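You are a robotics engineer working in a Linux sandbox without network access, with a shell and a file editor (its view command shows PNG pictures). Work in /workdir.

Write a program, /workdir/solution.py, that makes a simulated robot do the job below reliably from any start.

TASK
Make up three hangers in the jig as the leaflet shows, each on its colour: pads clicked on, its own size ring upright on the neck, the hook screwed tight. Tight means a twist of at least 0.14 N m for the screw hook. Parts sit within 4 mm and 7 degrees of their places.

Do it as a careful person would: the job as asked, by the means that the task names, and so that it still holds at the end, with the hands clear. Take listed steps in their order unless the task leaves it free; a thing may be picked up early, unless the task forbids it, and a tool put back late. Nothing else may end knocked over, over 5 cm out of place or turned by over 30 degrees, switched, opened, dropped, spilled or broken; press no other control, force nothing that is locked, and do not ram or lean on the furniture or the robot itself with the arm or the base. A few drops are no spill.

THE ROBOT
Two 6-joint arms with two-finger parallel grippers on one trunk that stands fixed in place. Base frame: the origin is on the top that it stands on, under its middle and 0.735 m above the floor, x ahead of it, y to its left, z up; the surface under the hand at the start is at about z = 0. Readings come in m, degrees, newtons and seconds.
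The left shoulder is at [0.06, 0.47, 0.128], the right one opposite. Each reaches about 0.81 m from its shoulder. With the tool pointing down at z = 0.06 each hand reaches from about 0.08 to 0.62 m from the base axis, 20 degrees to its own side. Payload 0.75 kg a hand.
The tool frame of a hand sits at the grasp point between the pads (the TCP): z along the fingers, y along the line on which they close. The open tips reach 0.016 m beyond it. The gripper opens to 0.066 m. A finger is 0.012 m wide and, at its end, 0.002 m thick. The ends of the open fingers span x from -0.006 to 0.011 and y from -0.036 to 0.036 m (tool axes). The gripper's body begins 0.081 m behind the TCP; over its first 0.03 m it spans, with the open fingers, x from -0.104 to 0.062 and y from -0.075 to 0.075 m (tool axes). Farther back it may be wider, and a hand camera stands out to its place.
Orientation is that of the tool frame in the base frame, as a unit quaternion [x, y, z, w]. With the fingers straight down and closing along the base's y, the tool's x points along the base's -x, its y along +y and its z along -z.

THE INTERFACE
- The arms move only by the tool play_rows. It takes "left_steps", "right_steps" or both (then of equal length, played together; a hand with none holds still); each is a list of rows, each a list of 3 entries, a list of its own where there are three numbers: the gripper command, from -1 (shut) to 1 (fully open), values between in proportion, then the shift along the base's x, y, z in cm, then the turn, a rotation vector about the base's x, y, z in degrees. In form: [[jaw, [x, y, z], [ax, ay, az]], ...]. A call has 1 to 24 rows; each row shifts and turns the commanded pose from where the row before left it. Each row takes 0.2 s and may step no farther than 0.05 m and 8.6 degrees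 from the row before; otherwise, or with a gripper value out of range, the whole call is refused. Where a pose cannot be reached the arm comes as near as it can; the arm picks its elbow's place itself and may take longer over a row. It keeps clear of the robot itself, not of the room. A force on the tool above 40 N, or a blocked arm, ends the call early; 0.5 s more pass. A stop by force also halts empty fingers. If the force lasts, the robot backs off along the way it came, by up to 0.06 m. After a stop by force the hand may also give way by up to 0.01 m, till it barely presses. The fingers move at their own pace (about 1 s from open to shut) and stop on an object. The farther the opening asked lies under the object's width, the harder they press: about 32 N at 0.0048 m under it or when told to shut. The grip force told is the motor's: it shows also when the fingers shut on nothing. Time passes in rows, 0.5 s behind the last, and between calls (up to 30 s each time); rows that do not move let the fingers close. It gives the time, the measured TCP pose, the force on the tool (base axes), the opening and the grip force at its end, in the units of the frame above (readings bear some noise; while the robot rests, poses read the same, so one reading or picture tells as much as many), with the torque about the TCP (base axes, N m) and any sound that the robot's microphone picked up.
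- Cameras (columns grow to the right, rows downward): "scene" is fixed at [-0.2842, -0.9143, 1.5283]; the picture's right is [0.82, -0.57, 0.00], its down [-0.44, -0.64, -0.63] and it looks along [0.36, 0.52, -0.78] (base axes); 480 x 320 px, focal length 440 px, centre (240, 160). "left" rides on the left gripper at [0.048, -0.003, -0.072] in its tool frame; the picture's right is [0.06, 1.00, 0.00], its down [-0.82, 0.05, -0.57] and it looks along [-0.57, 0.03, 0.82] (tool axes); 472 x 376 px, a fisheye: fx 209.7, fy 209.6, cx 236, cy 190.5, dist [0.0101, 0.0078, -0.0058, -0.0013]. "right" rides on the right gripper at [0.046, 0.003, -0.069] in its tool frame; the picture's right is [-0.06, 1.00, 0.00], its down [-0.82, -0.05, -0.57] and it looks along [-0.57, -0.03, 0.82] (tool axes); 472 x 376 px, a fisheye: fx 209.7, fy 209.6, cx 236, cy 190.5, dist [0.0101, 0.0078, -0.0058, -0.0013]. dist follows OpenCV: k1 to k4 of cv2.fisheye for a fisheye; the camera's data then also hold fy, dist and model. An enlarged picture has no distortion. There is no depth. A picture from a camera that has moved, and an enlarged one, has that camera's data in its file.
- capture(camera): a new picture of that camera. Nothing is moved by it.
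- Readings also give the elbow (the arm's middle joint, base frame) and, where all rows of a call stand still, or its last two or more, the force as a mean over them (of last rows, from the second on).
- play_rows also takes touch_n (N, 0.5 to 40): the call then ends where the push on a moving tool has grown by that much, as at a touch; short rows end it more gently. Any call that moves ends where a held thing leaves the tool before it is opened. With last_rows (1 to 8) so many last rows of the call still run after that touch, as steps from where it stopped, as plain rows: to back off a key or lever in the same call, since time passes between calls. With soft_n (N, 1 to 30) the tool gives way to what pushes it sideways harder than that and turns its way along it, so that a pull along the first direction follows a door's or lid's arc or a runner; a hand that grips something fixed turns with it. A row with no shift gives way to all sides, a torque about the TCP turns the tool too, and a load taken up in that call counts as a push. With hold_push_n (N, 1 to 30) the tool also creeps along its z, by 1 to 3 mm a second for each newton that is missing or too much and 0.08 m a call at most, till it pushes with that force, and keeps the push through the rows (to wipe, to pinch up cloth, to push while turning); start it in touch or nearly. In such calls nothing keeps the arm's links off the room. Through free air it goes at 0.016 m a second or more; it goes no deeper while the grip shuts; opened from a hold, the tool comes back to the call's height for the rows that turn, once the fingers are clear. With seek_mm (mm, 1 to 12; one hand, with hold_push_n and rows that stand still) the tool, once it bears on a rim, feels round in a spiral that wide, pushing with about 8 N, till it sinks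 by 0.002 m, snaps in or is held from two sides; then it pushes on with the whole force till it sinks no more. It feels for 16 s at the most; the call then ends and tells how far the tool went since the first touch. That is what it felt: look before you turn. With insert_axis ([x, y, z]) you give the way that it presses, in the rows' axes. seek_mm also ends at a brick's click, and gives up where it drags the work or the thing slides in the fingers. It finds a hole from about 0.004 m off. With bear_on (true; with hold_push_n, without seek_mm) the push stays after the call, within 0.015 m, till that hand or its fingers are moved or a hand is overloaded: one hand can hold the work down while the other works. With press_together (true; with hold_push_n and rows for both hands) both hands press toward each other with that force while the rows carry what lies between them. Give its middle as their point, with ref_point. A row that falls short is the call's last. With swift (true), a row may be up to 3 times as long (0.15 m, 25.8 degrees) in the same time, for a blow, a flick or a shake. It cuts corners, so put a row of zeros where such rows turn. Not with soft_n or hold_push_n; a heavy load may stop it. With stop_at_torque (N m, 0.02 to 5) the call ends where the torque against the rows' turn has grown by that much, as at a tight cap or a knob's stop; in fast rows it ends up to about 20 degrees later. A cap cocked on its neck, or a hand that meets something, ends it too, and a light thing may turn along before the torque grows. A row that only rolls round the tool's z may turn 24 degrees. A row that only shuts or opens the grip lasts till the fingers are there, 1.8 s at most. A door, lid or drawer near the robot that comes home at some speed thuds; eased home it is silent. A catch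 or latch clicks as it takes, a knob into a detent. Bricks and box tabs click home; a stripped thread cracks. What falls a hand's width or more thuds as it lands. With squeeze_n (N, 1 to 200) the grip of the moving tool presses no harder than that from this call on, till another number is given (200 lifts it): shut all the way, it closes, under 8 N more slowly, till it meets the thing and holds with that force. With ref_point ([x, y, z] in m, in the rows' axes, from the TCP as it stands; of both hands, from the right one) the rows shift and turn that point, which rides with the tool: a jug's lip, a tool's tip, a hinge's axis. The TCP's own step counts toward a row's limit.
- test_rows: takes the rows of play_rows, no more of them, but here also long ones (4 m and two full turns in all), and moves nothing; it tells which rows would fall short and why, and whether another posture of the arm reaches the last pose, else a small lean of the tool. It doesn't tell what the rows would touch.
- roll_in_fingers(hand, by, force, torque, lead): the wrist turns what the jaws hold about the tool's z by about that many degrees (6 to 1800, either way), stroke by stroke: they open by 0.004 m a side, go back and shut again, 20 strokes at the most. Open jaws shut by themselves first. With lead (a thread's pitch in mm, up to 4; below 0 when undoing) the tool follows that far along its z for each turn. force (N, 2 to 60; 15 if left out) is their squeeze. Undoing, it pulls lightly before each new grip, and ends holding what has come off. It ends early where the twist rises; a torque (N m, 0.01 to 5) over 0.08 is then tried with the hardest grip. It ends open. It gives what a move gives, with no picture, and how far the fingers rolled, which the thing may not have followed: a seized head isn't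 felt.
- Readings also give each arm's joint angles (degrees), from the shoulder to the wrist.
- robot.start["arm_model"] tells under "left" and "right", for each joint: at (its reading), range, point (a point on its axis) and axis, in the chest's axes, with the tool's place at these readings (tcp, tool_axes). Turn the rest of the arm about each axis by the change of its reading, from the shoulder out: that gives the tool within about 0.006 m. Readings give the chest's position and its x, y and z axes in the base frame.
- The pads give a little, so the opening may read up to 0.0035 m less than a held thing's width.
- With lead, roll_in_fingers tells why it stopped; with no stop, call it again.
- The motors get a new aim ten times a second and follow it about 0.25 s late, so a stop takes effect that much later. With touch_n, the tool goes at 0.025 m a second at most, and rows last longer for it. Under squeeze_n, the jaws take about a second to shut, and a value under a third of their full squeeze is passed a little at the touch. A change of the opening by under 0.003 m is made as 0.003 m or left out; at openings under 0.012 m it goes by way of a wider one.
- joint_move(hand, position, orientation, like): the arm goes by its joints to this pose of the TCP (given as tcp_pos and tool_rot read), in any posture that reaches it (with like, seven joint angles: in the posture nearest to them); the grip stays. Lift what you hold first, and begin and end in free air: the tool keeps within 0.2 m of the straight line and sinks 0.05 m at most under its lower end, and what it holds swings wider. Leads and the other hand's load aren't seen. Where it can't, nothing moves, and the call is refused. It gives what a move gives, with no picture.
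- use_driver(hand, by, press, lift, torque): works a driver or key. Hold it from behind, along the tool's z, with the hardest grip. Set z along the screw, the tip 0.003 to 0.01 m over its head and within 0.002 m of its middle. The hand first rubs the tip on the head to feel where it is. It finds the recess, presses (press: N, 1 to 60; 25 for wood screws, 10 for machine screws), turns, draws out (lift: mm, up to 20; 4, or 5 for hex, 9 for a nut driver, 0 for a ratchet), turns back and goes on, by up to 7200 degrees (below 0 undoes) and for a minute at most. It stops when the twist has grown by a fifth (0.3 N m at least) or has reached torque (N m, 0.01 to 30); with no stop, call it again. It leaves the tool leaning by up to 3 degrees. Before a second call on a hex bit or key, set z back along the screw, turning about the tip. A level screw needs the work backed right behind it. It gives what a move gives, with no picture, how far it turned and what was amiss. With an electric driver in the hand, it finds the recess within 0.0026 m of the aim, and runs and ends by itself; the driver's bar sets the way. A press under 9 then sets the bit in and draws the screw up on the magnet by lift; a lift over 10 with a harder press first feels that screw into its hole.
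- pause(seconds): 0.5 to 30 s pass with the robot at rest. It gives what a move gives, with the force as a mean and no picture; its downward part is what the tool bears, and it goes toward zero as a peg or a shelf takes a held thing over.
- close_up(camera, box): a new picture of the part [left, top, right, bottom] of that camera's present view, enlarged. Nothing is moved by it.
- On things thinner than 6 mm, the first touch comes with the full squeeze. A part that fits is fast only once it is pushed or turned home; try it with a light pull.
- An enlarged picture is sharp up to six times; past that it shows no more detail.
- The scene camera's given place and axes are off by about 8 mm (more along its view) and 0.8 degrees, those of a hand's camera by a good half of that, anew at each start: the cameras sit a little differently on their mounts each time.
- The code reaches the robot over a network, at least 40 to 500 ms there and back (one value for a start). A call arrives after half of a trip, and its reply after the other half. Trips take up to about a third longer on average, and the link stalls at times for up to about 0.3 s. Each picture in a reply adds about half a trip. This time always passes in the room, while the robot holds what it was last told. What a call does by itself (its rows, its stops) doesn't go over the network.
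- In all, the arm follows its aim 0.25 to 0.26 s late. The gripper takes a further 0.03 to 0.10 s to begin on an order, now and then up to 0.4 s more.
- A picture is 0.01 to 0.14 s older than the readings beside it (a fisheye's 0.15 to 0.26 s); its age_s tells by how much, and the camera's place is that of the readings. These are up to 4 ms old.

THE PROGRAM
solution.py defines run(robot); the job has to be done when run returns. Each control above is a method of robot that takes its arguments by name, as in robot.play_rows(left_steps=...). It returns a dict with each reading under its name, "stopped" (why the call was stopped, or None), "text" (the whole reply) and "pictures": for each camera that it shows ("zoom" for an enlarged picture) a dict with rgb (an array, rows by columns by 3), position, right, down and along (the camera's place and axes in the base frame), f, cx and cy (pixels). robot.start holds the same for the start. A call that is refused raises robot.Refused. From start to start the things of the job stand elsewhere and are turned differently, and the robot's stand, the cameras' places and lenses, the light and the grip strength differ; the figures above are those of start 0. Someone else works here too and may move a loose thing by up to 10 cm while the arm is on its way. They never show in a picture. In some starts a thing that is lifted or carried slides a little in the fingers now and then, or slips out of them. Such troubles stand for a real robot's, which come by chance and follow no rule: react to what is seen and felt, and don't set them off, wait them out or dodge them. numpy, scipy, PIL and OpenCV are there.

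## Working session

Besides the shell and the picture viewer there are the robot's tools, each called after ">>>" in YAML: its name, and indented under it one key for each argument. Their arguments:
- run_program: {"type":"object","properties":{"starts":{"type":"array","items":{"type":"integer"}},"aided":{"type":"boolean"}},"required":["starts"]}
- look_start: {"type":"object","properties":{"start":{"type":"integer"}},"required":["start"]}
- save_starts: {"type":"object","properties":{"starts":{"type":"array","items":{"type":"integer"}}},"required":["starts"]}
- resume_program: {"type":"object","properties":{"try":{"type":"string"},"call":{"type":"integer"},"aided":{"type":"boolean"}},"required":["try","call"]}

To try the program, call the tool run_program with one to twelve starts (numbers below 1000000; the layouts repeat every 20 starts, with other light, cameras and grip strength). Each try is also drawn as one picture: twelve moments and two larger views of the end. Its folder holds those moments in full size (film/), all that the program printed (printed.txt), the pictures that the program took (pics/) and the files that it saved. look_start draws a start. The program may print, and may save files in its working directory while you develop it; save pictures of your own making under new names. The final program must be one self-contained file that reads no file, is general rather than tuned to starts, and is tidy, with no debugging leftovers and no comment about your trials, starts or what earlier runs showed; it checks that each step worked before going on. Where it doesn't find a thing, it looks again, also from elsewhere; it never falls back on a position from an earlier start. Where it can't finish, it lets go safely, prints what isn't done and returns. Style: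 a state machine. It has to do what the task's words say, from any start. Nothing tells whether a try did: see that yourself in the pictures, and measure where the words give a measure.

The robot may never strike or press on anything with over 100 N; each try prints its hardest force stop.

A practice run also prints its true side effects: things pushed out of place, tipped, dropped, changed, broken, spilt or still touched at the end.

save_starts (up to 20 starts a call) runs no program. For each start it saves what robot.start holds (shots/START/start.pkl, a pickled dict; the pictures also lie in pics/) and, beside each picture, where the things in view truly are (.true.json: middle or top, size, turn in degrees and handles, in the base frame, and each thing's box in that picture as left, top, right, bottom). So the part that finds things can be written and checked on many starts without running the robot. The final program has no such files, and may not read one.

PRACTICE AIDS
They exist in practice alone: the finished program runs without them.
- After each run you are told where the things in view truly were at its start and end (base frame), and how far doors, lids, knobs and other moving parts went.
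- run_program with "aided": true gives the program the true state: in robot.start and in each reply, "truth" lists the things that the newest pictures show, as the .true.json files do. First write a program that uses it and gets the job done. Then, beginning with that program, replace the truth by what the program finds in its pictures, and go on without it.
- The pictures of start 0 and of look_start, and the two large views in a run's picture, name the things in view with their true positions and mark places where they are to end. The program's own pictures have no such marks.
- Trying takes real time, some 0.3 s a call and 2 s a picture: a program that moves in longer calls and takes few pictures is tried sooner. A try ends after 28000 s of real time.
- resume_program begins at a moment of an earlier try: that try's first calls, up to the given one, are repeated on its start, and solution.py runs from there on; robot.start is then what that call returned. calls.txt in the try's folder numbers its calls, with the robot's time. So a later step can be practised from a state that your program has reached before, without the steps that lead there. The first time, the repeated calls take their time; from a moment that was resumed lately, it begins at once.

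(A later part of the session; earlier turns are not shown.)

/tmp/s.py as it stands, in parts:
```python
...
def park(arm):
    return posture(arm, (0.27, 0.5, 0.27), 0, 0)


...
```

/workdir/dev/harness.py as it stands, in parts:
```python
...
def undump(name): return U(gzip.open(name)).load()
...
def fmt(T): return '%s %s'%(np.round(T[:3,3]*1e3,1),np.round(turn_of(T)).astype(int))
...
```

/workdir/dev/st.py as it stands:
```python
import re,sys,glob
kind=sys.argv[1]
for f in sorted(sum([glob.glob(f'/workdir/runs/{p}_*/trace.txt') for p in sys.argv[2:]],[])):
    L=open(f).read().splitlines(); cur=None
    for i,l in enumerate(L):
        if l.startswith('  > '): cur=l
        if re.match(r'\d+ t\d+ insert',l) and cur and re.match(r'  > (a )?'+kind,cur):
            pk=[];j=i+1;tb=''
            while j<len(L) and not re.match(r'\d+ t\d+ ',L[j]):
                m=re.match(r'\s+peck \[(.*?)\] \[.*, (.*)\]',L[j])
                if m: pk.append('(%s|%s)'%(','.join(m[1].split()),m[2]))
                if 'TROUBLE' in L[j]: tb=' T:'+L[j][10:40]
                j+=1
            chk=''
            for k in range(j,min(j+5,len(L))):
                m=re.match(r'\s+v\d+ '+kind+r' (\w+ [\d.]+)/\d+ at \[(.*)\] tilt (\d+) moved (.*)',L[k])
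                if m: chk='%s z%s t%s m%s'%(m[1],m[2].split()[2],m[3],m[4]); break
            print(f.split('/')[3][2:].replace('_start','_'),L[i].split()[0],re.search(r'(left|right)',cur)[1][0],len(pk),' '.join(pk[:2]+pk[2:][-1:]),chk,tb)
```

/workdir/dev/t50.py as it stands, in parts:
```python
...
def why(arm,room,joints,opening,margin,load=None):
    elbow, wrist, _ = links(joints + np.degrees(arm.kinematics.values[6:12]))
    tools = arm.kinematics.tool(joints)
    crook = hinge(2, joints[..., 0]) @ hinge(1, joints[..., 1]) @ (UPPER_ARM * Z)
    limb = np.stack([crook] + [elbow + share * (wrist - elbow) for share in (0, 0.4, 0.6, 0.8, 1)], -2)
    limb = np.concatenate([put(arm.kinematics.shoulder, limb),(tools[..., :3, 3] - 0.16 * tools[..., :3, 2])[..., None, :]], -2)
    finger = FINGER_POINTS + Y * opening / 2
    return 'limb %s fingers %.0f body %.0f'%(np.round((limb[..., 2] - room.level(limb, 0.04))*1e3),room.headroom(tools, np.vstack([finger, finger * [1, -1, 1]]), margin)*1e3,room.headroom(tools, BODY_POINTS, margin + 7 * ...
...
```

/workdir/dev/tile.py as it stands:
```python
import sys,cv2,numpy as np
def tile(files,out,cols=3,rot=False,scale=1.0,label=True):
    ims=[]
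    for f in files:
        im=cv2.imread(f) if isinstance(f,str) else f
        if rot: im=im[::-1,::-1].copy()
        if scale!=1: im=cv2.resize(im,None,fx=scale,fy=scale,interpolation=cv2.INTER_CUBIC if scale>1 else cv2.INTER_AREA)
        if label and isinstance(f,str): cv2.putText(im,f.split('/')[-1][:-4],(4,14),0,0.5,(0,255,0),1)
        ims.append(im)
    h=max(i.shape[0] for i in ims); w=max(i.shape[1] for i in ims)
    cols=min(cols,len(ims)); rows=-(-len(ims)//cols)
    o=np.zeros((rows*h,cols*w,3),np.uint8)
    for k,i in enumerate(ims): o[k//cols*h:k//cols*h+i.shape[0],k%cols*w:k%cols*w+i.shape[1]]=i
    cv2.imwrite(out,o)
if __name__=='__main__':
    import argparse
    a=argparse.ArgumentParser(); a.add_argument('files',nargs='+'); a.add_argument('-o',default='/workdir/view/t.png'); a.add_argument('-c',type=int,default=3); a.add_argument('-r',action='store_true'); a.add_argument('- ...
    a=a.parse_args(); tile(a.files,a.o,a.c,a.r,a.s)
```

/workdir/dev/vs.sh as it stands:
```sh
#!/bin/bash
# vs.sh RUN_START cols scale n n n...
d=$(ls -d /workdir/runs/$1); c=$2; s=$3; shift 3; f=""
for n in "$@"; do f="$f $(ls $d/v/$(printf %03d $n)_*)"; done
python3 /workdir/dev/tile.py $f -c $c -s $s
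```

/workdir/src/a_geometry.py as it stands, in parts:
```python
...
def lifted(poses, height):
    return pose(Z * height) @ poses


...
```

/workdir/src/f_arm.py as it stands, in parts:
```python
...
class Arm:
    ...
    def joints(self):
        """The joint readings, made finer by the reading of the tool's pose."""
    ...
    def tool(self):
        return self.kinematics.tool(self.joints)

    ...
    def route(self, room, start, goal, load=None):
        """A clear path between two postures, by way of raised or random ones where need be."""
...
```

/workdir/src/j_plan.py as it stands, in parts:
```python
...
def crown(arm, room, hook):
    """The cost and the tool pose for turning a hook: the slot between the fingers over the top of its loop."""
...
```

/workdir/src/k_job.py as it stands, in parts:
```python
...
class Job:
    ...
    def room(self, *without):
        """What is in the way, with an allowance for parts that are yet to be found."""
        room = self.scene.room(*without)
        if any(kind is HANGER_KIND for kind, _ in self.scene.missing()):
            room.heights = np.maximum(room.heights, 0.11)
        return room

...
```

>>> run_program:
  starts: [41,42,43,44,45,46,49,50,55,57]

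```text
start 41: the program ran to its end; ended at 1404 s after 1049 calls; force stops 0; side effects: none; picture: runs/036_start41/film.png
truly, at the start (base frame, m): yellow hanger middle [0.37, 0.317, 0.055], turned 0.0 degrees; yellow size ring middle [0.41, -0.17, 0.019], turned -126.0 degrees; red hanger middle [0.364, 0.457, 0.051], turned 163.0 degrees; red size ring middle [0.427, -0.371, 0.019], turned -71.0 degrees; blue hanger middle [0.37, 0.255, 0.055], turned 0.0 degrees; blue size ring middle [0.219, -0.064, 0.019], turned 66.0 degrees; screw hook middle [0.211, -0.117, 0.013], turned 31.0 degrees; shoulder pad middle [0.523, -0.111, 0.022], turned -3.0 degrees; shoulder pad middle [0.211, 0.008, 0.022], turned -146.0 degrees; screw hook middle [0.394, -0.221, 0.018], turned 9.0 degrees; shoulder pad middle [0.196, -0.365, 0.017], turned 78.0 degrees; shoulder pad middle [0.219, -0.232, 0.022], turned -127.0 degrees; screw hook middle [0.484, -0.366, 0.013], turned -141.0 degrees; shoulder pad middle [0.35, -0.302, 0.022], turned -40.0 degrees; shoulder pad middle [0.351, -0.378, 0.022], turned 102.0 degrees; hanger jig middle [0.37, 0.04, 0.027], turned -90.0 degrees
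truly, at the end (base frame, m): yellow hanger middle [0.291, 0.042, 0.075], turned -90.0 degrees; yellow size ring middle [0.29, 0.041, 0.111], turned -132.0 degrees; red hanger middle [0.371, 0.042, 0.075], turned -90.0 degrees; red size ring middle [0.371, 0.042, 0.111], turned 52.0 degrees; blue hanger middle [0.451, 0.041, 0.075], turned 90.0 degrees; blue size ring middle [0.451, 0.041, 0.111], turned 38.0 degrees; screw hook middle [0.371, 0.042, 0.15], turned 89.0 degrees; shoulder pad middle [0.371, -0.072, 0.059], turned 90.0 degrees; shoulder pad middle [0.452, 0.155, 0.059], turned 90.0 degrees; screw hook middle [0.451, 0.041, 0.15], turned 88.0 degrees; shoulder pad middle [0.291, -0.072, 0.059], turned -90.0 degrees; shoulder pad middle [0.451, -0.073, 0.059], turned 90.0 degrees; screw hook middle [0.291, 0.042, 0.156], turned 89.0 degrees; shoulder pad middle [0.372, 0.156, 0.059], turned -90.0 degrees; shoulder pad middle [0.291, 0.156, 0.059], turned -90.0 degrees; hanger jig middle [0.371, 0.041, 0.027], turned -90.0 degrees

start 42: the program ran to its end; ended at 1194 s after 881 calls; force stops 0; side effects: none; picture: runs/036_start42/film.png
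truly, at the start (base frame, m): yellow hanger middle [0.37, 0.367, 0.055], turned 0.0 degrees; yellow size ring middle [0.267, -0.168, 0.019], turned -102.0 degrees; red hanger middle [0.364, 0.46, 0.055], turned -177.0 degrees; red size ring middle [0.194, -0.227, 0.013], turned 153.0 degrees; blue hanger middle [0.37, 0.305, 0.055], turned 0.0 degrees; blue size ring middle [0.363, -0.121, 0.019], turned 115.0 degrees; screw hook middle [0.496, -0.225, 0.018], turned -93.0 degrees; shoulder pad middle [0.308, -0.296, 0.022], turned 175.0 degrees; shoulder pad middle [0.522, 0.089, 0.022], turned -103.0 degrees; screw hook middle [0.421, -0.267, 0.018], turned -179.0 degrees; shoulder pad middle [0.196, -0.054, 0.019], turned -149.0 degrees; shoulder pad middle [0.299, -0.109, 0.022], turned 51.0 degrees; screw hook middle [0.478, -0.331, 0.012], turned -155.0 degrees; shoulder pad middle [0.216, -0.285, 0.022], turned 107.0 degrees; shoulder pad middle [0.196, -0.164, 0.017], turned 80.0 degrees; hanger jig middle [0.37, 0.09, 0.027], turned -90.0 degrees
truly, at the end (base frame, m): yellow hanger middle [0.291, 0.092, 0.075], turned -90.0 degrees; yellow size ring middle [0.292, 0.091, 0.111], turned -176.0 degrees; red hanger middle [0.371, 0.092, 0.075], turned -90.0 degrees; red size ring middle [0.371, 0.092, 0.111], turned 67.0 degrees; blue hanger middle [0.451, 0.092, 0.075], turned 90.0 degrees; blue size ring middle [0.452, 0.092, 0.111], turned 84.0 degrees; screw hook middle [0.371, 0.092, 0.15], turned 89.0 degrees; shoulder pad middle [0.451, -0.022, 0.059], turned 90.0 degrees; shoulder pad middle [0.452, 0.206, 0.059], turned 90.0 degrees; screw hook middle [0.291, 0.092, 0.156], turned 89.0 degrees; shoulder pad middle [0.371, 0.206, 0.059],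 turned -90.0 degrees; shoulder pad middle [0.371, -0.022, 0.059], turned -90.0 degrees; screw hook middle [0.451, 0.092, 0.15], turned 90.0 degrees; shoulder pad middle [0.291, -0.022, 0.059], turned -90.0 degrees; shoulder pad middle [0.291, 0.206, 0.059], turned 91.0 degrees; hanger jig middle [0.371, 0.091, 0.027], turned -90.0 degrees

start 43: the program ran to its end; ended at 1568 s after 1011 calls; force stops 0; side effects: none; picture: runs/036_start43/film.png
truly, at the start (base frame, m): yellow hanger middle [0.37, 0.267, 0.055], turned 0.0 degrees; yellow size ring middle [0.353, -0.244, 0.019], turned 82.0 degrees; red hanger middle [0.355, 0.404, 0.051], turned -166.0 degrees; red size ring middle [0.187, -0.002, 0.013], turned -81.0 degrees; blue hanger middle [0.37, 0.205, 0.055], turned 0.0 degrees; blue size ring middle [0.446, -0.209, 0.019], turned -54.0 degrees; screw hook middle [0.233, -0.113, 0.018], turned -25.0 degrees; shoulder pad middle [0.206, -0.217, 0.022], turned 70.0 degrees; shoulder pad middle [0.545, -0.427, 0.017], turned -85.0 degrees; screw hook middle [0.456, -0.33, 0.018], turned -65.0 degrees; shoulder pad middle [0.251, -0.352, 0.022], turned -60.0 degrees; shoulder pad middle [0.396, -0.308, 0.022], turned 21.0 degrees; screw hook middle [0.516, -0.356, 0.018], turned 20.0 degrees; shoulder pad middle [0.252, -0.427, 0.022], turned -145.0 degrees; shoulder pad middle [0.391, -0.397, 0.022], turned 70.0 degrees; hanger jig middle [0.37, -0.01, 0.027], turned -90.0 degrees
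truly, at the end (base frame, m): yellow hanger middle [0.292, -0.009, 0.075], turned -90.0 degrees; yellow size ring middle [0.292, -0.009, 0.111], turned 170.0 degrees; red hanger middle [0.372, -0.008, 0.075], turned -90.0 degrees; red size ring middle [0.372, -0.009, 0.111], turned 138.0 degrees; blue hanger middle [0.451, -0.008, 0.075], turned -90.0 degrees; blue size ring middle [0.452, -0.007, 0.111], turned -90.0 degrees; screw hook middle [0.291, -0.009, 0.156], turned 90.0 degrees; shoulder pad middle [0.451, -0.122, 0.059], turned -90.0 degrees; shoulder pad middle [0.292, -0.123, 0.059], turned -90.0 degrees; screw hook middle [0.372, -0.008, 0.15], turned 90.0 degrees; shoulder pad middle [0.291, 0.105, 0.059], turned 90.0 degrees; shoulder pad middle [0.452, 0.106, 0.059], turned 90.0 degrees; screw hook middle [0.451, -0.008, 0.15], turned 90.0 degrees; shoulder pad middle [0.371, -0.122, 0.059], turned 90.0 degrees; shoulder pad middle [0.372, 0.106, 0.059], turned -90.0 degrees; hanger jig middle [0.372, -0.009, 0.027], turned -90.0 degrees

start 44: the program ran to its end; ended at 1371 s after 878 calls; force stops 0; side effects: none; picture: runs/036_start44/film.png
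truly, at the start (base frame, m): yellow hanger middle [0.37, 0.367, 0.055], turned 0.0 degrees; yellow size ring middle [0.187, -0.194, 0.013], turned 91.0 degrees; red hanger middle [0.328, 0.509, 0.051], turned -149.0 degrees; red size ring middle [0.548, -0.216, 0.008], turned 162.0 degrees; blue hanger middle [0.37, 0.305, 0.055], turned 0.0 degrees; blue size ring middle [0.321, -0.246, 0.019], turned 100.0 degrees; screw hook middle [0.201, -0.045, 0.012], turned 163.0 degrees; shoulder pad middle [0.447, -0.131, 0.022], turned -53.0 degrees; shoulder pad middle [0.361, -0.136, 0.022], turned -19.0 degrees; screw hook middle [0.506, -0.334, 0.014], turned -57.0 degrees; shoulder pad middle [0.393, -0.319, 0.022], turned -51.0 degrees; shoulder pad middle [0.274, -0.12, 0.022], turned -94.0 degrees; screw hook middle [0.427, -0.247, 0.018], turned 169.0 degrees; shoulder pad middle [0.241, -0.286, 0.022], turned 73.0 degrees; shoulder pad middle [0.318, -0.339, 0.017], turned 30.0 degrees; hanger jig middle [0.37, 0.09, 0.027], turned -90.0 degrees
truly, at the end (base frame, m): yellow hanger middle [0.291, 0.091, 0.075], turned -90.0 degrees; yellow size ring middle [0.291, 0.091, 0.111], turned -84.0 degrees; red hanger middle [0.371, 0.091, 0.075], turned -90.0 degrees; red size ring middle [0.371, 0.09, 0.111], turned -142.0 degrees; blue hanger middle [0.451, 0.091, 0.075], turned 90.0 degrees; blue size ring middle [0.451, 0.09, 0.111], turned 21.0 degrees; screw hook middle [0.291, 0.091, 0.15], turned 90.0 degrees; shoulder pad middle [0.371, -0.023, 0.059], turned 90.0 degrees; shoulder pad middle [0.372, 0.205, 0.059], turned 90.0 degrees; screw hook middle [0.371, 0.09, 0.15], turned 90.0 degrees; shoulder pad middle [0.292, 0.205, 0.059], turned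 -90.0 degrees; shoulder pad middle [0.452, 0.205, 0.059], turned -90.0 degrees; screw hook middle [0.451, 0.091, 0.15], turned 87.0 degrees; shoulder pad middle [0.451, -0.023, 0.059], turned -90.0 degrees; shoulder pad middle [0.291, -0.023, 0.059], turned -90.0 degrees; yellow rain smock middle [0.401, -0.585, 0.034], its own corners (two of the hem, then the upper outer ends) [[0.368, -0.594, 0.006], [0.352, -0.61, 0.007], [0.397, -0.695, 0.005], [0.321, -0.495, 0.005]], the middle of its top edge [0.539, -0.62, 0.005], 25% lying open

start 45: the program ran to its end; ended at 1501 s after 883 calls; force stops 0; side effects: none; picture: runs/036_start45/film.png
truly, at the start (base frame, m): yellow hanger middle [0.37, 0.317, 0.055], turned 0.0 degrees; yellow size ring middle [0.244, -0.389, 0.014], turned -123.0 degrees; red hanger middle [0.455, 0.374, 0.054], turned 1.0 degrees; red size ring middle [0.311, -0.339, 0.019], turned 151.0 degrees; blue hanger middle [0.37, 0.255, 0.055], turned 0.0 degrees; blue size ring middle [0.351, -0.158, 0.019], turned -140.0 degrees; screw hook middle [0.533, -0.111, 0.012], turned -34.0 degrees; shoulder pad middle [0.263, -0.222, 0.022], turned 71.0 degrees; shoulder pad middle [0.192, -0.205, 0.017], turned -85.0 degrees; screw hook middle [0.52, -0.309, 0.017], turned 31.0 degrees; shoulder pad middle [0.188, -0.347, 0.016], turned 94.0 degrees; shoulder pad middle [0.364, -0.242, 0.022], turned 122.0 degrees; screw hook middle [0.508, -0.369, 0.014], turned 34.0 degrees; shoulder pad middle [0.327, -0.401, 0.016], turned -170.0 degrees; shoulder pad middle [0.438, -0.386, 0.017], turned 13.0 degrees; hanger jig middle [0.37, 0.04, 0.027], turned -90.0 degrees
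truly, at the end (base frame, m): yellow hanger middle [0.291, 0.041, 0.075], turned -90.0 degrees; yellow size ring middle [0.291, 0.041, 0.111], turned 112.0 degrees; red hanger middle [0.371, 0.041, 0.075], turned -90.0 degrees; red size ring middle [0.371, 0.04, 0.111], turned -4.0 degrees; blue hanger middle [0.451, 0.041, 0.075], turned -90.0 degrees; blue size ring middle [0.451, 0.042, 0.111], turned -180.0 degrees; screw hook middle [0.291, 0.041, 0.15], turned 90.0 degrees; shoulder pad middle [0.371, 0.155, 0.059], turned -90.0 degrees; shoulder pad middle [0.291, 0.155, 0.059], turned 90.0 degrees; screw hook middle [0.371, 0.041, 0.15], turned 89.0 degrees; shoulder pad middle [0.371, -0.073, 0.059], turned -90.0 degrees; shoulder pad middle [0.452, 0.155, 0.059], turned 90.0 degrees; screw hook middle [0.451, 0.041, 0.15], turned 36.0 degrees; shoulder pad middle [0.291, -0.073, 0.059], turned 90.0 degrees; shoulder pad middle [0.451, -0.073, 0.059], turned -90.0 degrees; yellow rain smock middle [0.401, -0.635, 0.034], its own corners (two of the hem, then the upper outer ends) [[0.368, -0.644, 0.006], [0.352, -0.66, 0.007], [0.397, -0.745, 0.005], [0.321, -0.545, 0.005]], the middle of its top edge [0.539, -0.67, 0.005], 25% lying open

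start 46: the program ran to its end; ended at 1392 s after 930 calls; force stops 0; side effects: none; picture: runs/036_start46/film.png
truly, at the start (base frame, m): yellow hanger middle [0.37, 0.317, 0.055], turned 0.0 degrees; yellow size ring middle [0.507, -0.236, 0.019], turned -30.0 degrees; red hanger middle [0.421, 0.43, 0.055], turned 9.0 degrees; red size ring middle [0.209, -0.093, 0.019], turned 164.0 degrees; blue hanger middle [0.37, 0.255, 0.055], turned 0.0 degrees; blue size ring middle [0.383, -0.146, 0.019], turned 138.0 degrees; screw hook middle [0.19, -0.163, 0.013], turned -114.0 degrees; shoulder pad middle [0.302, -0.267, 0.022], turned -76.0 degrees; shoulder pad middle [0.213, 0.037, 0.022], turned -109.0 degrees; screw hook middle [0.477, -0.375, 0.013], turned 148.0 degrees; shoulder pad middle [0.394, -0.222, 0.022], turned -174.0 degrees; shoulder pad middle [0.359, -0.385, 0.017], turned 178.0 degrees; screw hook middle [0.43, -0.159, 0.018], turned 110.0 degrees; shoulder pad middle [0.239, -0.244, 0.022], turned 39.0 degrees; shoulder pad middle [0.219, -0.387, 0.02], turned -143.0 degrees; hanger jig middle [0.37, 0.04, 0.027], turned -90.0 degrees
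truly, at the end (base frame, m): yellow hanger middle [0.291, 0.042, 0.075], turned -90.0 degrees; yellow size ring middle [0.291, 0.042, 0.111], turned 21.0 degrees; red hanger middle [0.371, 0.042, 0.075], turned 90.0 degrees; red size ring middle [0.371, 0.041, 0.111], turned 176.0 degrees; blue hanger middle [0.451, 0.042, 0.075], turned 90.0 degrees; blue size ring middle [0.452, 0.042, 0.111], turned 103.0 degrees; screw hook middle [0.371, 0.042, 0.15], turned 89.0 degrees; shoulder pad middle [0.292, 0.156, 0.059], turned -90.0 degrees; shoulder pad middle [0.452, 0.156, 0.059], turned 90.0 degrees; screw hook middle [0.451, 0.042, 0.15], turned 88.0 degrees; shoulder pad middle [0.372, 0.156, 0.059], turned 90.0 degrees; shoulder pad middle [0.291, -0.072, 0.059], turned 89.0 degrees; screw hook middle [0.291, 0.042, 0.15], turned 90.0 degrees; shoulder pad middle [0.451, -0.072, 0.059], turned -90.0 degrees; shoulder pad middle [0.371, -0.072, 0.059], turned 90.0 degrees; yellow rain smock middle [0.401, -0.635, 0.034], its own corners (two of the hem, then the upper outer ends) [[0.368, -0.644, 0.006], [0.352, -0.66, 0.007], [0.397, -0.745, 0.005], [0.321, -0.545, 0.005]], the middle of its top edge [0.539, -0.67, 0.005], 25% lying open

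start 49: the program ran to its end; ended at 1586 s after 996 calls; force stops 0; side effects: none; picture: runs/036_start49/film.png
truly, at the start (base frame, m): yellow hanger middle [0.47, 0.4, 0.051], turned 177.0 degrees; yellow size ring middle [0.547, -0.246, 0.013], turned 8.0 degrees; red hanger middle [0.421, 0.513, 0.051], turned 22.0 degrees; red size ring middle [0.218, -0.182, 0.019], turned -38.0 degrees; blue hanger middle [0.37, 0.305, 0.055], turned 0.0 degrees; blue size ring middle [0.427, -0.171, 0.019], turned 149.0 degrees; screw hook middle [0.554, -0.336, 0.011], turned -147.0 degrees; shoulder pad middle [0.293, -0.158, 0.022], turned 145.0 degrees; shoulder pad middle [0.513, -0.173, 0.022], turned -37.0 degrees; screw hook middle [0.523, -0.036, 0.018], turned 86.0 degrees; shoulder pad middle [0.381, -0.274, 0.022], turned -142.0 degrees; shoulder pad middle [0.251, -0.355, 0.011], turned -7.0 degrees; screw hook middle [0.469, -0.333, 0.014], turned 65.0 degrees; shoulder pad middle [0.313, -0.343, 0.017], turned 74.0 degrees; shoulder pad middle [0.314, -0.237, 0.022], turned 25.0 degrees; hanger jig middle [0.37, 0.09, 0.027], turned -90.0 degrees
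truly, at the end (base frame, m): yellow hanger middle [0.291, 0.091, 0.075], turned 90.0 degrees; yellow size ring middle [0.29, 0.09, 0.111], turned 64.0 degrees; red hanger middle [0.371, 0.09, 0.075], turned -90.0 degrees; red size ring middle [0.371, 0.089, 0.111], turned 42.0 degrees; blue hanger middle [0.451, 0.091, 0.075], turned 90.0 degrees; blue size ring middle [0.45, 0.09, 0.111], turned -133.0 degrees; screw hook middle [0.371, 0.09, 0.15], turned 89.0 degrees; shoulder pad middle [0.451, 0.205, 0.059], turned 90.0 degrees; shoulder pad middle [0.29, -0.023, 0.059], turned -91.0 degrees; screw hook middle [0.291, 0.091, 0.15], turned 91.0 degrees; shoulder pad middle [0.371, 0.204, 0.059], turned 90.0 degrees; shoulder pad middle [0.37, -0.024, 0.059], turned -90.0 degrees; screw hook middle [0.451, 0.091, 0.15], turned 87.0 degrees; shoulder pad middle [0.451, -0.023, 0.059], turned -90.0 degrees; shoulder pad middle [0.291, 0.205, 0.059], turned -90.0 degrees; yellow rain smock middle [0.401, -0.585, 0.034], its own corners (two of the hem, then the upper outer ends) [[0.368, -0.594, 0.006], [0.352, -0.61, 0.007], [0.397, -0.695, 0.005], [0.321, -0.495, 0.005]], the middle of its top edge [0.539, -0.62, 0.005], 25% lying open

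start 50: the program ran to its end; ended at 1855 s after 1113 calls; force stops 0; side effects: none; picture: runs/036_start50/film.png
truly, at the start (base frame, m): yellow hanger middle [0.351, 0.39, 0.055], turned 178.0 degrees; yellow size ring middle [0.496, -0.308, 0.019], turned -71.0 degrees; red hanger middle [0.356, 0.515, 0.051], turned 156.0 degrees; red size ring middle [0.313, -0.221, 0.019], turned 145.0 degrees; blue hanger middle [0.37, 0.305, 0.055], turned 0.0 degrees; blue size ring middle [0.362, -0.252, 0.019], turned 89.0 degrees; screw hook middle [0.193, -0.219, 0.013], turned -118.0 degrees; shoulder pad middle [0.221, -0.347, 0.017], turned -24.0 degrees; shoulder pad middle [0.21, 0.055, 0.022], turned 8.0 degrees; screw hook middle [0.352, -0.335, 0.013], turned 6.0 degrees; shoulder pad middle [0.521, 0.006, 0.022], turned -71.0 degrees; shoulder pad middle [0.209, -0.038, 0.022], turned -144.0 degrees; screw hook middle [0.296, -0.128, 0.018], turned -51.0 degrees; shoulder pad middle [0.468, -0.103, 0.022], turned -163.0 degrees; shoulder pad middle [0.241, -0.143, 0.022], turned -87.0 degrees; hanger jig middle [0.37, 0.09, 0.027], turned -90.0 degrees
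truly, at the end (base frame, m): yellow hanger middle [0.291, 0.09, 0.075], turned 90.0 degrees; yellow size ring middle [0.291, 0.089, 0.111], turned -97.0 degrees; red hanger middle [0.371, 0.091, 0.075], turned 90.0 degrees; red size ring middle [0.372, 0.091, 0.111], turned -71.0 degrees; blue hanger middle [0.451, 0.092, 0.075], turned 90.0 degrees; blue size ring middle [0.452, 0.091, 0.111], turned -165.0 degrees; screw hook middle [0.371, 0.091, 0.15], turned 89.0 degrees; shoulder pad middle [0.41, -0.142, 0.022], turned -176.0 degrees; shoulder pad middle [0.452, 0.206, 0.059], turned 90.0 degrees; screw hook middle [0.291, 0.09, 0.15], turned 90.0 degrees; shoulder pad middle [0.371, 0.205, 0.059], turned 90.0 degrees; shoulder pad middle [0.292, 0.204, 0.059], turned 90.0 degrees; screw hook middle [0.451, 0.092, 0.15], turned 86.0 degrees; shoulder pad middle [0.371, -0.023, 0.059], turned -90.0 degrees; shoulder pad middle [0.451, -0.022, 0.059], turned 90.0 degrees; yellow rain smock middle [0.401, -0.585, 0.034], its own corners (two of the hem, then the upper outer ends) [[0.368, -0.594, 0.006], [0.352, -0.61, 0.007], [0.397, -0.695, 0.005], [0.321, -0.494, 0.005]], the middle of its top edge [0.539, -0.62, 0.005], 25% lying open

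start 55: the program ran to its end; ended at 1439 s after 956 calls; force stops 0; side effects: none; picture: runs/036_start55/film.png
truly, at the start (base frame, m): yellow hanger middle [0.37, 0.267, 0.055], turned 0.0 degrees; yellow size ring middle [0.544, -0.257, 0.014], turned -134.0 degrees; red hanger middle [0.37, 0.329, 0.055], turned 0.0 degrees; red size ring middle [0.511, -0.064, 0.019], turned -35.0 degrees; blue hanger middle [0.316, 0.175, 0.055], turned -6.0 degrees; blue size ring middle [0.355, -0.457, 0.008], turned -109.0 degrees; screw hook middle [0.254, -0.324, 0.018], turned -75.0 degrees; shoulder pad middle [0.255, -0.22, 0.022], turned -90.0 degrees; shoulder pad middle [0.211, -0.104, 0.022], turned 104.0 degrees; screw hook middle [0.485, -0.293, 0.056], turned -55.0 degrees; shoulder pad middle [0.195, -0.282, 0.017], turned -123.0 degrees; shoulder pad middle [0.45, -0.374, 0.022], turned 89.0 degrees; screw hook middle [0.322, -0.21, 0.018], turned 146.0 degrees; shoulder pad middle [0.25, -0.417, 0.022], turned 76.0 degrees; shoulder pad middle [0.365, -0.366, 0.022], turned -15.0 degrees; hanger jig middle [0.37, -0.01, 0.027], turned -90.0 degrees
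truly, at the end (base frame, m): yellow hanger middle [0.291, -0.009, 0.075], turned -90.0 degrees; yellow size ring middle [0.291, -0.008, 0.111], turned -116.0 degrees; red hanger middle [0.371, -0.01, 0.075], turned 90.0 degrees; red size ring middle [0.372, -0.011, 0.111], turned -81.0 degrees; blue hanger middle [0.451, -0.01, 0.075], turned -90.0 degrees; blue size ring middle [0.451, -0.011, 0.111], turned 40.0 degrees; screw hook middle [0.291, -0.009, 0.15], turned 90.0 degrees; shoulder pad middle [0.372, 0.104, 0.059], turned 90.0 degrees; shoulder pad middle [0.29, -0.123, 0.059], turned 90.0 degrees; screw hook middle [0.451, -0.009, 0.15], turned -91.0 degrees; shoulder pad middle [0.45, -0.124, 0.059], turned -90.0 degrees; shoulder pad middle [0.371, -0.124, 0.059], turned 89.0 degrees; screw hook middle [0.371, -0.01, 0.15], turned 88.0 degrees; shoulder pad middle [0.292, 0.105, 0.059], turned -90.0 degrees; shoulder pad middle [0.452, 0.104, 0.059], turned 90.0 degrees; yellow rain smock middle [0.401, -0.685, 0.034], its own corners (two of the hem, then the upper outer ends) [[0.368, -0.694, 0.006], [0.352, -0.71, 0.007], [0.397, -0.795, 0.005], [0.321, -0.595, 0.005]], the middle of its top edge [0.539, -0.72, 0.005], 25% lying open

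start 57: the program ran to its end; ended at 2781 s after 1604 calls; force stops 0; side effects: none; picture: runs/036_start57/film.png
truly, at the start (base frame, m): yellow hanger middle [0.37, 0.367, 0.055], turned 0.0 degrees; yellow size ring middle [0.308, -0.327, 0.019], turned 132.0 degrees; red hanger middle [0.37, 0.429, 0.055], turned 0.0 degrees; red size ring middle [0.525, 0.129, 0.019], turned 83.0 degrees; blue hanger middle [0.37, 0.305, 0.055], turned 0.0 degrees; blue size ring middle [0.207, -0.101, 0.019], turned 165.0 degrees; screw hook middle [0.187, 0.038, 0.012], turned 149.0 degrees; shoulder pad middle [0.267, -0.214, 0.022], turned 89.0 degrees; shoulder pad middle [0.48, -0.328, 0.022], turned 64.0 degrees; screw hook middle [0.406, -0.146, 0.018], turned -101.0 degrees; shoulder pad middle [0.478, -0.162, 0.022], turned 77.0 degrees; shoulder pad middle [0.197, -0.334, 0.017], turned -162.0 degrees; screw hook middle [0.197, -0.271, 0.011], turned 171.0 degrees; shoulder pad middle [0.327, -0.207, 0.022], turned 141.0 degrees; shoulder pad middle [0.39, -0.31, 0.022], turned -127.0 degrees; hanger jig middle [0.37, 0.09, 0.027], turned -90.0 degrees
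truly, at the end (base frame, m): yellow hanger middle [0.291, 0.089, 0.075], turned -90.0 degrees; yellow size ring middle [0.291, 0.089, 0.111], turned 61.0 degrees; red hanger middle [0.371, 0.09, 0.075], turned 90.0 degrees; red size ring middle [0.371, 0.089, 0.111], turned 154.0 degrees; blue hanger middle [0.451, 0.09, 0.075], turned 90.0 degrees; blue size ring middle [0.451, 0.09, 0.111], turned -156.0 degrees; screw hook middle [0.451, 0.09, 0.15], turned 87.0 degrees; shoulder pad middle [0.451, -0.024, 0.059], turned -90.0 degrees; shoulder pad middle [0.452, 0.204, 0.059], turned 90.0 degrees; screw hook middle [0.371, 0.09, 0.15], turned 89.0 degrees; shoulder pad middle [0.371, -0.024, 0.059], turned -90.0 degrees; shoulder pad middle [0.291, -0.025, 0.059], turned 90.0 degrees; screw hook middle [0.306, 0.15, 0.038], turned -26.0 degrees; shoulder pad middle [0.372, 0.204, 0.059], turned 90.0 degrees; shoulder pad middle [0.292, 0.203, 0.059], turned -90.0 degrees; yellow rain smock middle [0.401, -0.585, 0.034], its own corners (two of the hem, then the upper outer ends) [[0.368, -0.594, 0.006], [0.352, -0.61, 0.007], [0.397, -0.695, 0.005], [0.321, -0.495, 0.005]], the middle of its top edge [0.539, -0.62, 0.005], 25% lying open
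```

```bash
cd /workdir; for s in 41 42 43 44 45 46 49 50 55 57; do echo "== $s $(tail -2 runs/036_start$s/trace.txt | cut -c1-150 | tr '\n' ' ')"; awk '/^[0-9]+ t[0-9]+ /{c=$1" "$3} /TROUBLE/{print "   ",c,$0}' runs/036_start$s/trace.txt | cut -c1-120; done
```

```text
== 41 Not done: hook of the yellow hanger END t1404 calls 1049 cpu 91 troubles 8 
    98 survey   TROUBLE there is no clear way
    813 insert   TROUBLE the hook does not enter
    1024 screw   TROUBLE there is no clear way
    1028 screw   TROUBLE there is no clear way
    1033 screw   TROUBLE there is no clear way
    1038 screw   TROUBLE there is no clear way
    1043 screw   TROUBLE there is no clear way
    1048 screw   TROUBLE there is no clear way
== 42 Not done: hook of the yellow hanger END t1194 calls 881 cpu 65 troubles 8 
    146 grasp   TROUBLE the hanger is not in the fingers
    851 screw   TROUBLE there is no clear way
    855 screw   TROUBLE there is no clear way
    860 screw   TROUBLE there is no clear way
    865 screw   TROUBLE there is no clear way
    870 screw   TROUBLE there is no clear way
    875 screw   TROUBLE there is no clear way
    880 screw   TROUBLE there is no clear way
== 43 Not done: hook of the yellow hanger END t1568 calls 1011 cpu 81 troubles 8 
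    101 survey   TROUBLE there is no clear way
    571 check   TROUBLE the ring of the yellow hanger is off by 0.9 mm and 8 degrees
    986 screw   TROUBLE there is no clear way
    990 screw   TROUBLE there is no clear way
    995 screw   TROUBLE there is no clear way
    1000 screw   TROUBLE there is no clear way
    1005 screw   TROUBLE there is no clear way
    1010 screw   TROUBLE there is no clear way
== 44 All three hangers are made up. END t1371 calls 878 cpu 53 troubles 0 
== 45 All three hangers are made up. END t1501 calls 883 cpu 55 troubles 0 
== 46 All three hangers are made up. END t1392 calls 930 cpu 62 troubles 5 
    500 choose   TROUBLE there is no way to fetch the ring of the yellow hanger
    501 choose   TROUBLE there is no way to fetch the ring of the yellow hanger
    502 choose   TROUBLE there is no way to fetch the ring of the yellow hanger
    503 choose   TROUBLE there is no way to fetch the ring of the yellow hanger
    504 choose   TROUBLE there is no way to fetch the ring of the yellow hanger
== 49 All three hangers are made up. END t1586 calls 996 cpu 80 troubles 1 
    554 carry   TROUBLE the grip does not suit the goal
== 50 Not done: a pad of the yellow hanger END t1855 calls 1113 cpu 80 troubles 2 
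    357 carry   TROUBLE the grip does not suit the goal
    555 insert   TROUBLE the ring does not enter
== 55 All three hangers are made up. END t1439 calls 956 cpu 56 troubles 1 
    475 check   TROUBLE the ring of the red hanger is off by 2.3 mm and 10 degrees
== 57 Not done: hook of the yellow hanger END t2781 calls 1604 cpu 311 troubles 1 
    954 check   TROUBLE the hook of the yellow hanger is not where it was put
```

```bash
cd /workdir/dev; cat > t54.py <<'E'
from t50 import *
for run,f in (('036_start41','1024_screw'),('036_start42','0851_screw'),('036_start43','0986_screw')):
    job=undump(f'/workdir/runs/{run}/ck/{f}.gz'); room=job.room()
    hook=job.seat.part; r=job.scene.room(hook)
    print(run,job.arm.side,[(a.side,crown(a,r,hook)[0]) for a in job.arms])
    arm = min(job.arms, key=lambda arm: crown(arm, r, hook)[0] + 8 * (arm is not job.arm))
    if arm is not job.arm: print(' park',job.arm.route(room,job.arm.joints,park(job.arm)) is not None)
    arm.opening=.025
    goal=arm.kinematics.joints(lifted(crown(arm,r,hook)[1],.03)); op=max(.025,arm.width)
    print(arm.joints,goal,op,fmt(arm.tool),fmt(arm.kinematics.tool(goal)))
    for q in (arm.joints,goal): print(why(arm,room,q,op,.003))
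    print(arm.route(room,arm.joints,goal))
E
python3 t54.py; grep -B8 -m1 TROUBLE ../runs/036_start41/trace.txt | cut -c1-130;  grep -B8 -m1 TROUBLE ../runs/036_start43/trace.txt | cut -c1-130
```

```text
036_start41 right [('left', 4), ('right', 22)]
 park False
[  8.  -27.8 108.3   0.1  98.9   8. ] [ -62.2   23.7   56.3    0.2   94.9 -154.1] 0.0653 [-101.5  459.7  271.8] [  -2 -180    1] [-81.6   1.2 231.2] [ 127 -126    6]
limb [342. 221. 241. 251. 411. 471. 432.] fingers 250 body 338
limb [203. 377. 376. 378. 319. 233. 194.] fingers 183 body 114
[[ -62.2   23.7   56.3    0.2   94.9 -154.1]]
036_start42 right [('left', 0), ('right', 34)]
 park False
[  7.9 -28.  108.3  -0.1  99.5   7.6] [ -59.5   17.6   66.1    1.2   96.6 -148.8] 0.0655 [-103.4  407.4  270.9] [  0 180  -2] [-80.8   0.9 231.4] [ 127 -128    0]
limb [343. 220. 240. 250. 410. 459. 420.] fingers 245 body 325
limb [214. 347. 400. 386. 229. 233. 194.] fingers 184 body 115
[[ -59.5   17.6   66.1    1.2   96.6 -148.8]]
036_start43 right [('left', 16), ('right', 12)]
[ 85.5  24.6  83.  -51.6  74.3 -76.2] [ 64.   23.8  57.    0.   86.2 -28.9] 0.03 [-118.7    0.7  154.3] [-161    7  -75] [-81.9  -1.  231.2] [-120  119    6]
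limb [ 199.  374.  338.  319. -599. -617.  258.] fingers 111 body 128
limb [201. 377. 386. 395. 337. 228. 190.] fingers 89 body 115
[[ 69.6  16.   47.6  -8.9  60.4 -42.9]
 [ 64.   23.8  57.    0.   86.2 -28.9]]
    v16 pad ok 0.86/99 at [ -18.4 -417.7   20.9] tilt 0 moved 1.2/3
95 t114 choose
95 t114 make_room
95 t114 choose
  > blue hanger left cost 1.1 final from [ -6. 205.  41.] lean 19 cpu 0
95 t114 approach
    v17 hanger NO 0.25/126 at [ -3.1 207.2  42.8] tilt 8 moved 6.0/4
98 t121 survey
  TROUBLE there is no clear way
    v16 pad ok 0.91/101 at [ 174.  -417.    16.7] tilt 27 moved 2.2/9
98 t139 choose
98 t139 make_room
98 t139 choose
  > blue hanger left cost 1.8 final from [  8. 204.  39.] lean 26 cpu 0
98 t139 approach
    v17 hanger NO 0.23/105 at [  7.9 206.2  39. ] tilt 8 moved 3.5/3
101 t149 survey
  TROUBLE there is no clear way
```

```bash
cd /workdir; grep -n "^  > \|TROUBLE" runs/036_start50/trace.txt | sed -n 8,34p | cut -c1-150; python3 dev/st.py hook 036 | cut -c1-170
```

```text
154:  > a pad of the blue hanger right cost 2.9 final from [-129. -232.   21.] lean 20 cpu 0
187:  > a pad of the red hanger right cost 8.4 rest [  40.  -250.    10.7] [0 0 0] from [  98. -193.   22.] lean 14 cpu 0
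196:  > a pad of the red hanger right cost 0.6 final from [  40. -250.   21.] lean 10 cpu 0
222:  > a pad of the yellow hanger right cost 9.6 rest [  40.  -250.    10.7] [ 0  0 60] from [-149. -436.   18.] lean 2 cpu 0
229:  TROUBLE the grip does not suit the goal
238:  > a pad of the yellow hanger right cost 11.2 rest [-222. -200.    0.] [ 0  0 60] from [  40. -250.   28.] lean 45 cpu 0
246:  > a pad of the yellow hanger right cost 0.4 final from [  41. -275.   24.] lean 4 cpu 0
250:  > a pad of the yellow hanger right cost 22.5 rest [-213.3 -195.    17. ] [ 81 -47 -47] from [  41. -274.   23.] lean 45 cpu 0
259:  > a pad of the yellow hanger right cost 11.4 rest [  40.  -250.    10.7] [0 0 0] from [-222. -200.   17.] lean 45 cpu 0
271:  > a pad of the yellow hanger right cost 0.7 final from [-192. -291.   27.] lean 6 cpu 0
279:  > a pad of the yellow hanger right cost 21.2 rest [  31.3 -245.    27.7] [81 47 47] from [-239. -208.   11.] lean 39 cpu 0
288:  > a pad of the yellow hanger right cost 11.6 rest [-222. -200.    0.] [ 0  0 60] from [  40. -250.   28.] lean 45 cpu 0
296:  > a pad of the yellow hanger right cost 0.5 final from [  59. -259.   24.] lean 5 cpu 0
300:  > a pad of the yellow hanger right cost 24.5 rest [-213.3 -195.    17. ] [ 81 -47 -47] from [  59. -259.   23.] lean 44 cpu 0
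309:  > a pad of the yellow hanger right cost 11.4 rest [  40.  -250.    10.7] [0 0 0] from [-222. -200.   17.] lean 45 cpu 0
317:  > a pad of the yellow hanger right cost 2.1 final from [-191. -297.   20.] lean 16 cpu 0
325:  > a pad of the yellow hanger right cost 29.7 rest [  40.  -260.    27.7] [  0 127 127] from [-243. -210.   11.] lean 45 cpu 0
335:  > a pad of the yellow hanger right cost 18.8 rest [-213.3 -195.    17. ] [ 81 -47 -47] from [  40. -250.   28.] lean 0 cpu 0
343:  > ring of the blue hanger right cost 4.7 final from [  -7. -342.   18.] lean 45 cpu 0
373:  > ring of the red hanger right cost 3.8 final from [ -58. -312.   18.] lean 45 cpu 0
451:  TROUBLE the ring does not enter
459:  > ring of the red hanger right cost 3.8 final from [ -90. -330.   24.] lean 45 cpu 0
481:  > ring of the yellow hanger right cost 1.9 final from [ 126. -399.   18.] lean 30 cpu 0
504:  > hook of the blue hanger right cost 9.8 rest [-201.5  -11.9   13.2] [ 57 -99 -85] from [ -68. -212.   18.] lean 10 cpu 1
513:  > hook of the blue hanger left cost 4.6 final from [-222.    0.    9.] lean 44 cpu 0
547:  > hook of the red hanger right cost 6.2 final from [-171. -312.   15.] lean 42 cpu 0
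592:  > hook of the yellow hanger right cost 9.4 rest [ -39.5 -241.9   23.9] [ 57 -99 -85] from [ -18. -417.   15.] lean 6 cpu 2
6_41 535 r 2 (1.4,0.3,6.1|6.9) (0.7,0.3,6.2|6.9) ok 0.74 z148.8 t1 m1.1/2 
6_41 645 r 12 (1.7,2.6,11.9|7.8) (1.6,2.,11.8|7.8) (1.3,0.5,6.8|4.6) ok 0.51 z148.7 t1 m0.8/1 
6_41 813 r 22 (3.3,4.,11.3|11.0) (-1.1,2.7,10.6|1.9) (2.6,1.6,11.|9.2) ok 0.81 z49.9 t101 m1.0/3  T:the hook does not enter
6_41 950 r 15 (1.8,2.,10.8|11.3) (1.8,1.2,10.2|12.6) (3.2,0.1,4.7|4.2) ok 0.54 z148.2 t1 m1.0/1 
6_42 577 r 5 (2.9,-1.2,11.8|6.8) (-0.6,0.5,11.5|6.6) (-0.,-0.4,5.2|4.2) ok 0.79 z148.7 t1 m0.9/1 
6_42 696 r 2 (2.7,0.4,7.1|3.7) (1.9,0.4,7.8|3.7) ok 0.52 z148.8 t0 m2.0/0 
6_42 802 r 10 (2.3,2.2,10.5|11.5) (2.2,2.2,10.5|9.8) (1.5,1.5,5.2|6.2) ok 0.55 z148.5 t1 m2.5/1 
6_43 611 r 3 (3.4,2.7,11.9|11.2) (1.1,0.3,5.6|5.9) (0.4,0.4,5.9|5.9) ok 0.54 z148.8 t2 m0.6/2 
6_43 744 r 20 (2.2,1.2,11.8|11.3) (1.6,-0.2,12.2|8.9) (2.9,0.2,7.2|10.1) ok 0.40 z148.9 t0 m0.4/1 
6_43 952 r 7 (1.9,0.4,11.5|9.7) (0.9,0.2,10.8|8.2) (0.2,0.,5.4|3.9) ok 0.53 z148.4 t1 m1.3/1 
6_44 555 l 4 (2.5,-0.8,12.|9.3) (2.7,-0.3,11.9|9.2) (1.6,0.2,5.5|5.3) ok 0.71 z148.5 t2 m1.4/2 
6_44 669 r 2 (0.7,-0.1,6.|5.6) (1.,0.1,5.9|5.6) ok 0.61 z149.1 t0 m0.5/0 
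6_44 774 l 2 (0.5,0.3,5.|4.0) (0.4,0.2,5.1|4.0) ok 0.54 z148.3 t0 m1.1/179 
6_45 538 r 2 (0.3,0.9,7.|7.3) (0.9,1.5,6.8|7.3) NO 0.37 z149.1 t0 m1.4/1 
6_45 656 r 2 (0.8,-0.5,5.8|5.0) (0.4,-0.6,5.8|5.0) ok 0.65 z149.3 t1 m0.3/1 
6_45 778 r 2 (0.9,0.9,5.7|6.8) (1.1,0.9,5.9|6.8) ok 0.58 z148.7 t0 m0.7/0 
6_46 556 r 4 (2.3,2.4,12.2|8.4) (1.5,1.8,12.2|8.2) (1.8,0.2,6.1|6.0) ok 0.70 z149.4 t1 m1.4/2 
6_46 671 r 7 (1.4,1.5,12.1|7.8) (1.6,0.7,11.9|6.9) (1.3,0.7,5.7|4.4) ok 0.49 z149. t0 m1.0/1 
6_46 827 r 2 (0.9,-0.1,5.2|5.3) (1.7,-0.4,5.5|5.3) ok 0.62 z148.9 t0 m0.9/0 
6_49 571 r 4 (1.9,3.,11.9|8.3) (1.6,1.9,11.7|7.7) (2.4,0.6,6.1|4.5) ok 0.76 z149.1 t1 m1.0/2 
6_49 688 r 2 (-0.2,-0.4,5.5|6.2) (-0.1,-0.5,5.8|6.2) ok 0.62 z148.9 t0 m1.3/1 
6_49 867 l 7 (1.4,-0.3,11.9|11.3) (2.,-1.8,11.9|11.1) (4.,-0.4,7.2|7.3) ok 0.59 z148.5 t0 m0.7/1 
6_50 771 l 2 (-0.,0.1,5.6|3.8) (1.4,0.1,5.5|3.8) ok 0.65 z148.7 t0 m0.6/1 
6_50 875 r 4 (1.7,2.,11.6|8.9) (-0.4,2.7,11.8|8.4) (1.1,0.8,6.3|4.5) ok 0.51 z148.7 t0 m1.1/1 
6_50 1006 l 2 (1.1,0.3,6.|9.2) (0.7,0.2,6.|9.2) ok 0.51 z149.5 t1 m1.1/1 
6_55 616 r 2 (2.2,0.3,6.7|7.8) (0.8,-0.3,6.5|7.8) ok 0.59 z149.2 t0 m0.4/0 
6_55 720 r 4 (1.5,1.6,11.5|9.9) (0.6,1.3,11.8|7.2) (1.,0.,5.3|4.2) ok 0.61 z148.4 t0 m1.4/0 
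6_55 845 r 2 (0.3,0.5,5.5|3.6) (0.5,0.4,5.6|3.6) ok 0.51 z148.7 t1 m0.8/1 
6_57 528 l 5 (1.7,-0.8,12.1|9.6) (1.9,-2.5,11.7|9.6) (1.,0.4,5.6|5.1) ok 0.68 z148.9 t1 m0.4/3 
6_57 647 r 2 (0.6,0.2,5.9|4.1) (1.1,0.3,5.9|4.1) ok 0.52 z148.9 t1 m0.7/1 
6_57 917 l 8 (5.7,0.1,14.1|14.9) (3.1,-0.2,13.9|11.6) (2.4,2.1,9.|8.0) NO 0.29 z149.1 t2 m1.2/83 
```

```bash
cd /workdir; sed -n 221,300p runs/036_start50/trace.txt | cut -c1-150
```

```text
347 t505 choose
  > a pad of the yellow hanger right cost 9.6 rest [  40.  -250.    10.7] [ 0  0 60] from [-149. -436.   18.] lean 2 cpu 0
347 t505 approach
    v92 pad ok 1.00/80 at [-148.9 -436.4   17.1] tilt 28 moved 1.1/1
351 t511 grasp
    v93 pad NO 0.52/54 at [-148.7 -436.    53. ] tilt 25 moved 0.4/3
    v94 pad ok 0.61/62 at [-148.8 -435.9   52.4] tilt 44 moved 3.0/18
357 t520 carry
  TROUBLE the grip does not suit the goal
carry: the grip does not suit the goal
357 t520 recover
357 t520 unload
357 t520 carry
359 t526 put_down
    v95 pad NO 0.54/56 at [  40.2 -249.9   57.2] tilt 88 moved 0.6/2
    v96 pad ok 0.76/54 at [  40.5 -249.6   57.1] tilt 79 moved 2.4/15
364 t533 choose
  > a pad of the yellow hanger right cost 11.2 rest [-222. -200.    0.] [ 0  0 60] from [  40. -250.   28.] lean 45 cpu 0
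364 t533 approach
    v97 pad NO 0.28/190 at [  38.9 -254.    26.1] tilt 96 moved 24.0/174
368 t540 survey
    v98 pad ok 0.99/81 at [  40.6 -275.3   23.6] tilt 4 moved 3.0/4
373 t545 choose
373 t545 make_room
373 t545 choose
  > a pad of the yellow hanger right cost 0.4 final from [  41. -275.   24.] lean 4 cpu 0
373 t545 approach
    v99 pad ok 0.98/165 at [  41.1 -274.1   23.2] tilt 179 moved 19.7/178
376 t551 choose
  > a pad of the yellow hanger right cost 22.5 rest [-213.3 -195.    17. ] [ 81 -47 -47] from [  41. -274.   23.] lean 45 cpu 0
376 t551 approach
    v100 pad ok 0.90/199 at [  41.1 -274.4   22.3] tilt 180 moved 1.0/1
379 t556 grasp
    v101 pad ok 0.92/153 at [  42.4 -275.    56.8] tilt 180 moved 0.3/0
385 t564 carry
387 t574 put_down
    v102 pad ok 0.89/153 at [-221.7 -199.1   47.9] tilt 90 moved 0.1/0
392 t581 choose
  > a pad of the yellow hanger right cost 11.4 rest [  40.  -250.    10.7] [0 0 0] from [-222. -200.   17.] lean 45 cpu 0
392 t581 approach
    v103 pad NO 0.38/191 at [-224.3 -200.    17.5] tilt 97 moved 22.0/173
396 t589 survey
    v104 pad NO 0.43/83 at [-189.6 -294.9   15.2] tilt 13 moved 5.8/12
    v105 pad NO 0.56/93 at [-189.6 -299.1   14.5] tilt 12 moved 8.0/24
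    v106 pad NO 0.52/106 at [-190.5 -292.9   16.1] tilt 24 moved 1.8/13
    v107 pad NO 0.17/96 at [-184.5 -252.3   10. ] tilt 0 moved 6.7/0
    v108 pad ok 0.67/106 at [-191.9 -291.4   26.9] tilt 16 moved 8.7/11
409 t603 choose
409 t603 make_room
409 t603 choose
  > a pad of the yellow hanger right cost 0.7 final from [-192. -291.   27.] lean 6 cpu 0
409 t603 approach
    v109 pad NO 0.02/93 at [-200.1 -288.3   10.1] tilt 0 moved 20.4/16
412 t612 survey
    v110 pad ok 0.85/205 at [-238.7 -207.7   11. ] tilt 159 moved 20.5/159
417 t616 choose
417 t616 make_room
417 t616 choose
  > a pad of the yellow hanger right cost 21.2 rest [  31.3 -245.    27.7] [81 47 47] from [-239. -208.   11.] lean 39 cpu 0
417 t616 approach
    v111 pad ok 0.87/104 at [-239.4 -208.3   12. ] tilt 157 moved 1.1/4
420 t624 grasp
    v112 pad ok 0.76/55 at [-241.  -206.7   46.1] tilt 158 moved 0.8/2
426 t633 carry
427 t639 put_down
    v113 pad ok 0.86/56 at [  39.6 -249.4   58.1] tilt 90 moved 0.1/1
432 t645 choose
  > a pad of the yellow hanger right cost 11.6 rest [-222. -200.    0.] [ 0  0 60] from [  40. -250.   28.] lean 45 cpu 0
432 t645 approach
    v114 pad NO 0.34/196 at [  40.7 -250.3   27.3] tilt 95 moved 20.7/175
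436 t653 survey
    v115 pad ok 1.00/81 at [  59.4 -259.    23.8] tilt 5 moved 3.2/5
441 t658 choose
441 t658 make_room
441 t658 choose
  > a pad of the yellow hanger right cost 0.5 final from [  59. -259.   24.] lean 5 cpu 0
441 t658 approach
    v116 pad ok 0.94/181 at [  58.8 -258.7   23.2] tilt 179 moved 19.4/177
444 t664 choose
  > a pad of the yellow hanger right cost 24.5 rest [-213.3 -195.    17. ] [ 81 -47 -47] from [  59. -259.   23.] lean 44 cpu 0
```

```bash
cd /workdir; bash dev/vs.sh 036_start50 4 0.62 92 93 94 95 96 97 99 101 102 103 110 114
```

```text
(no output)
```

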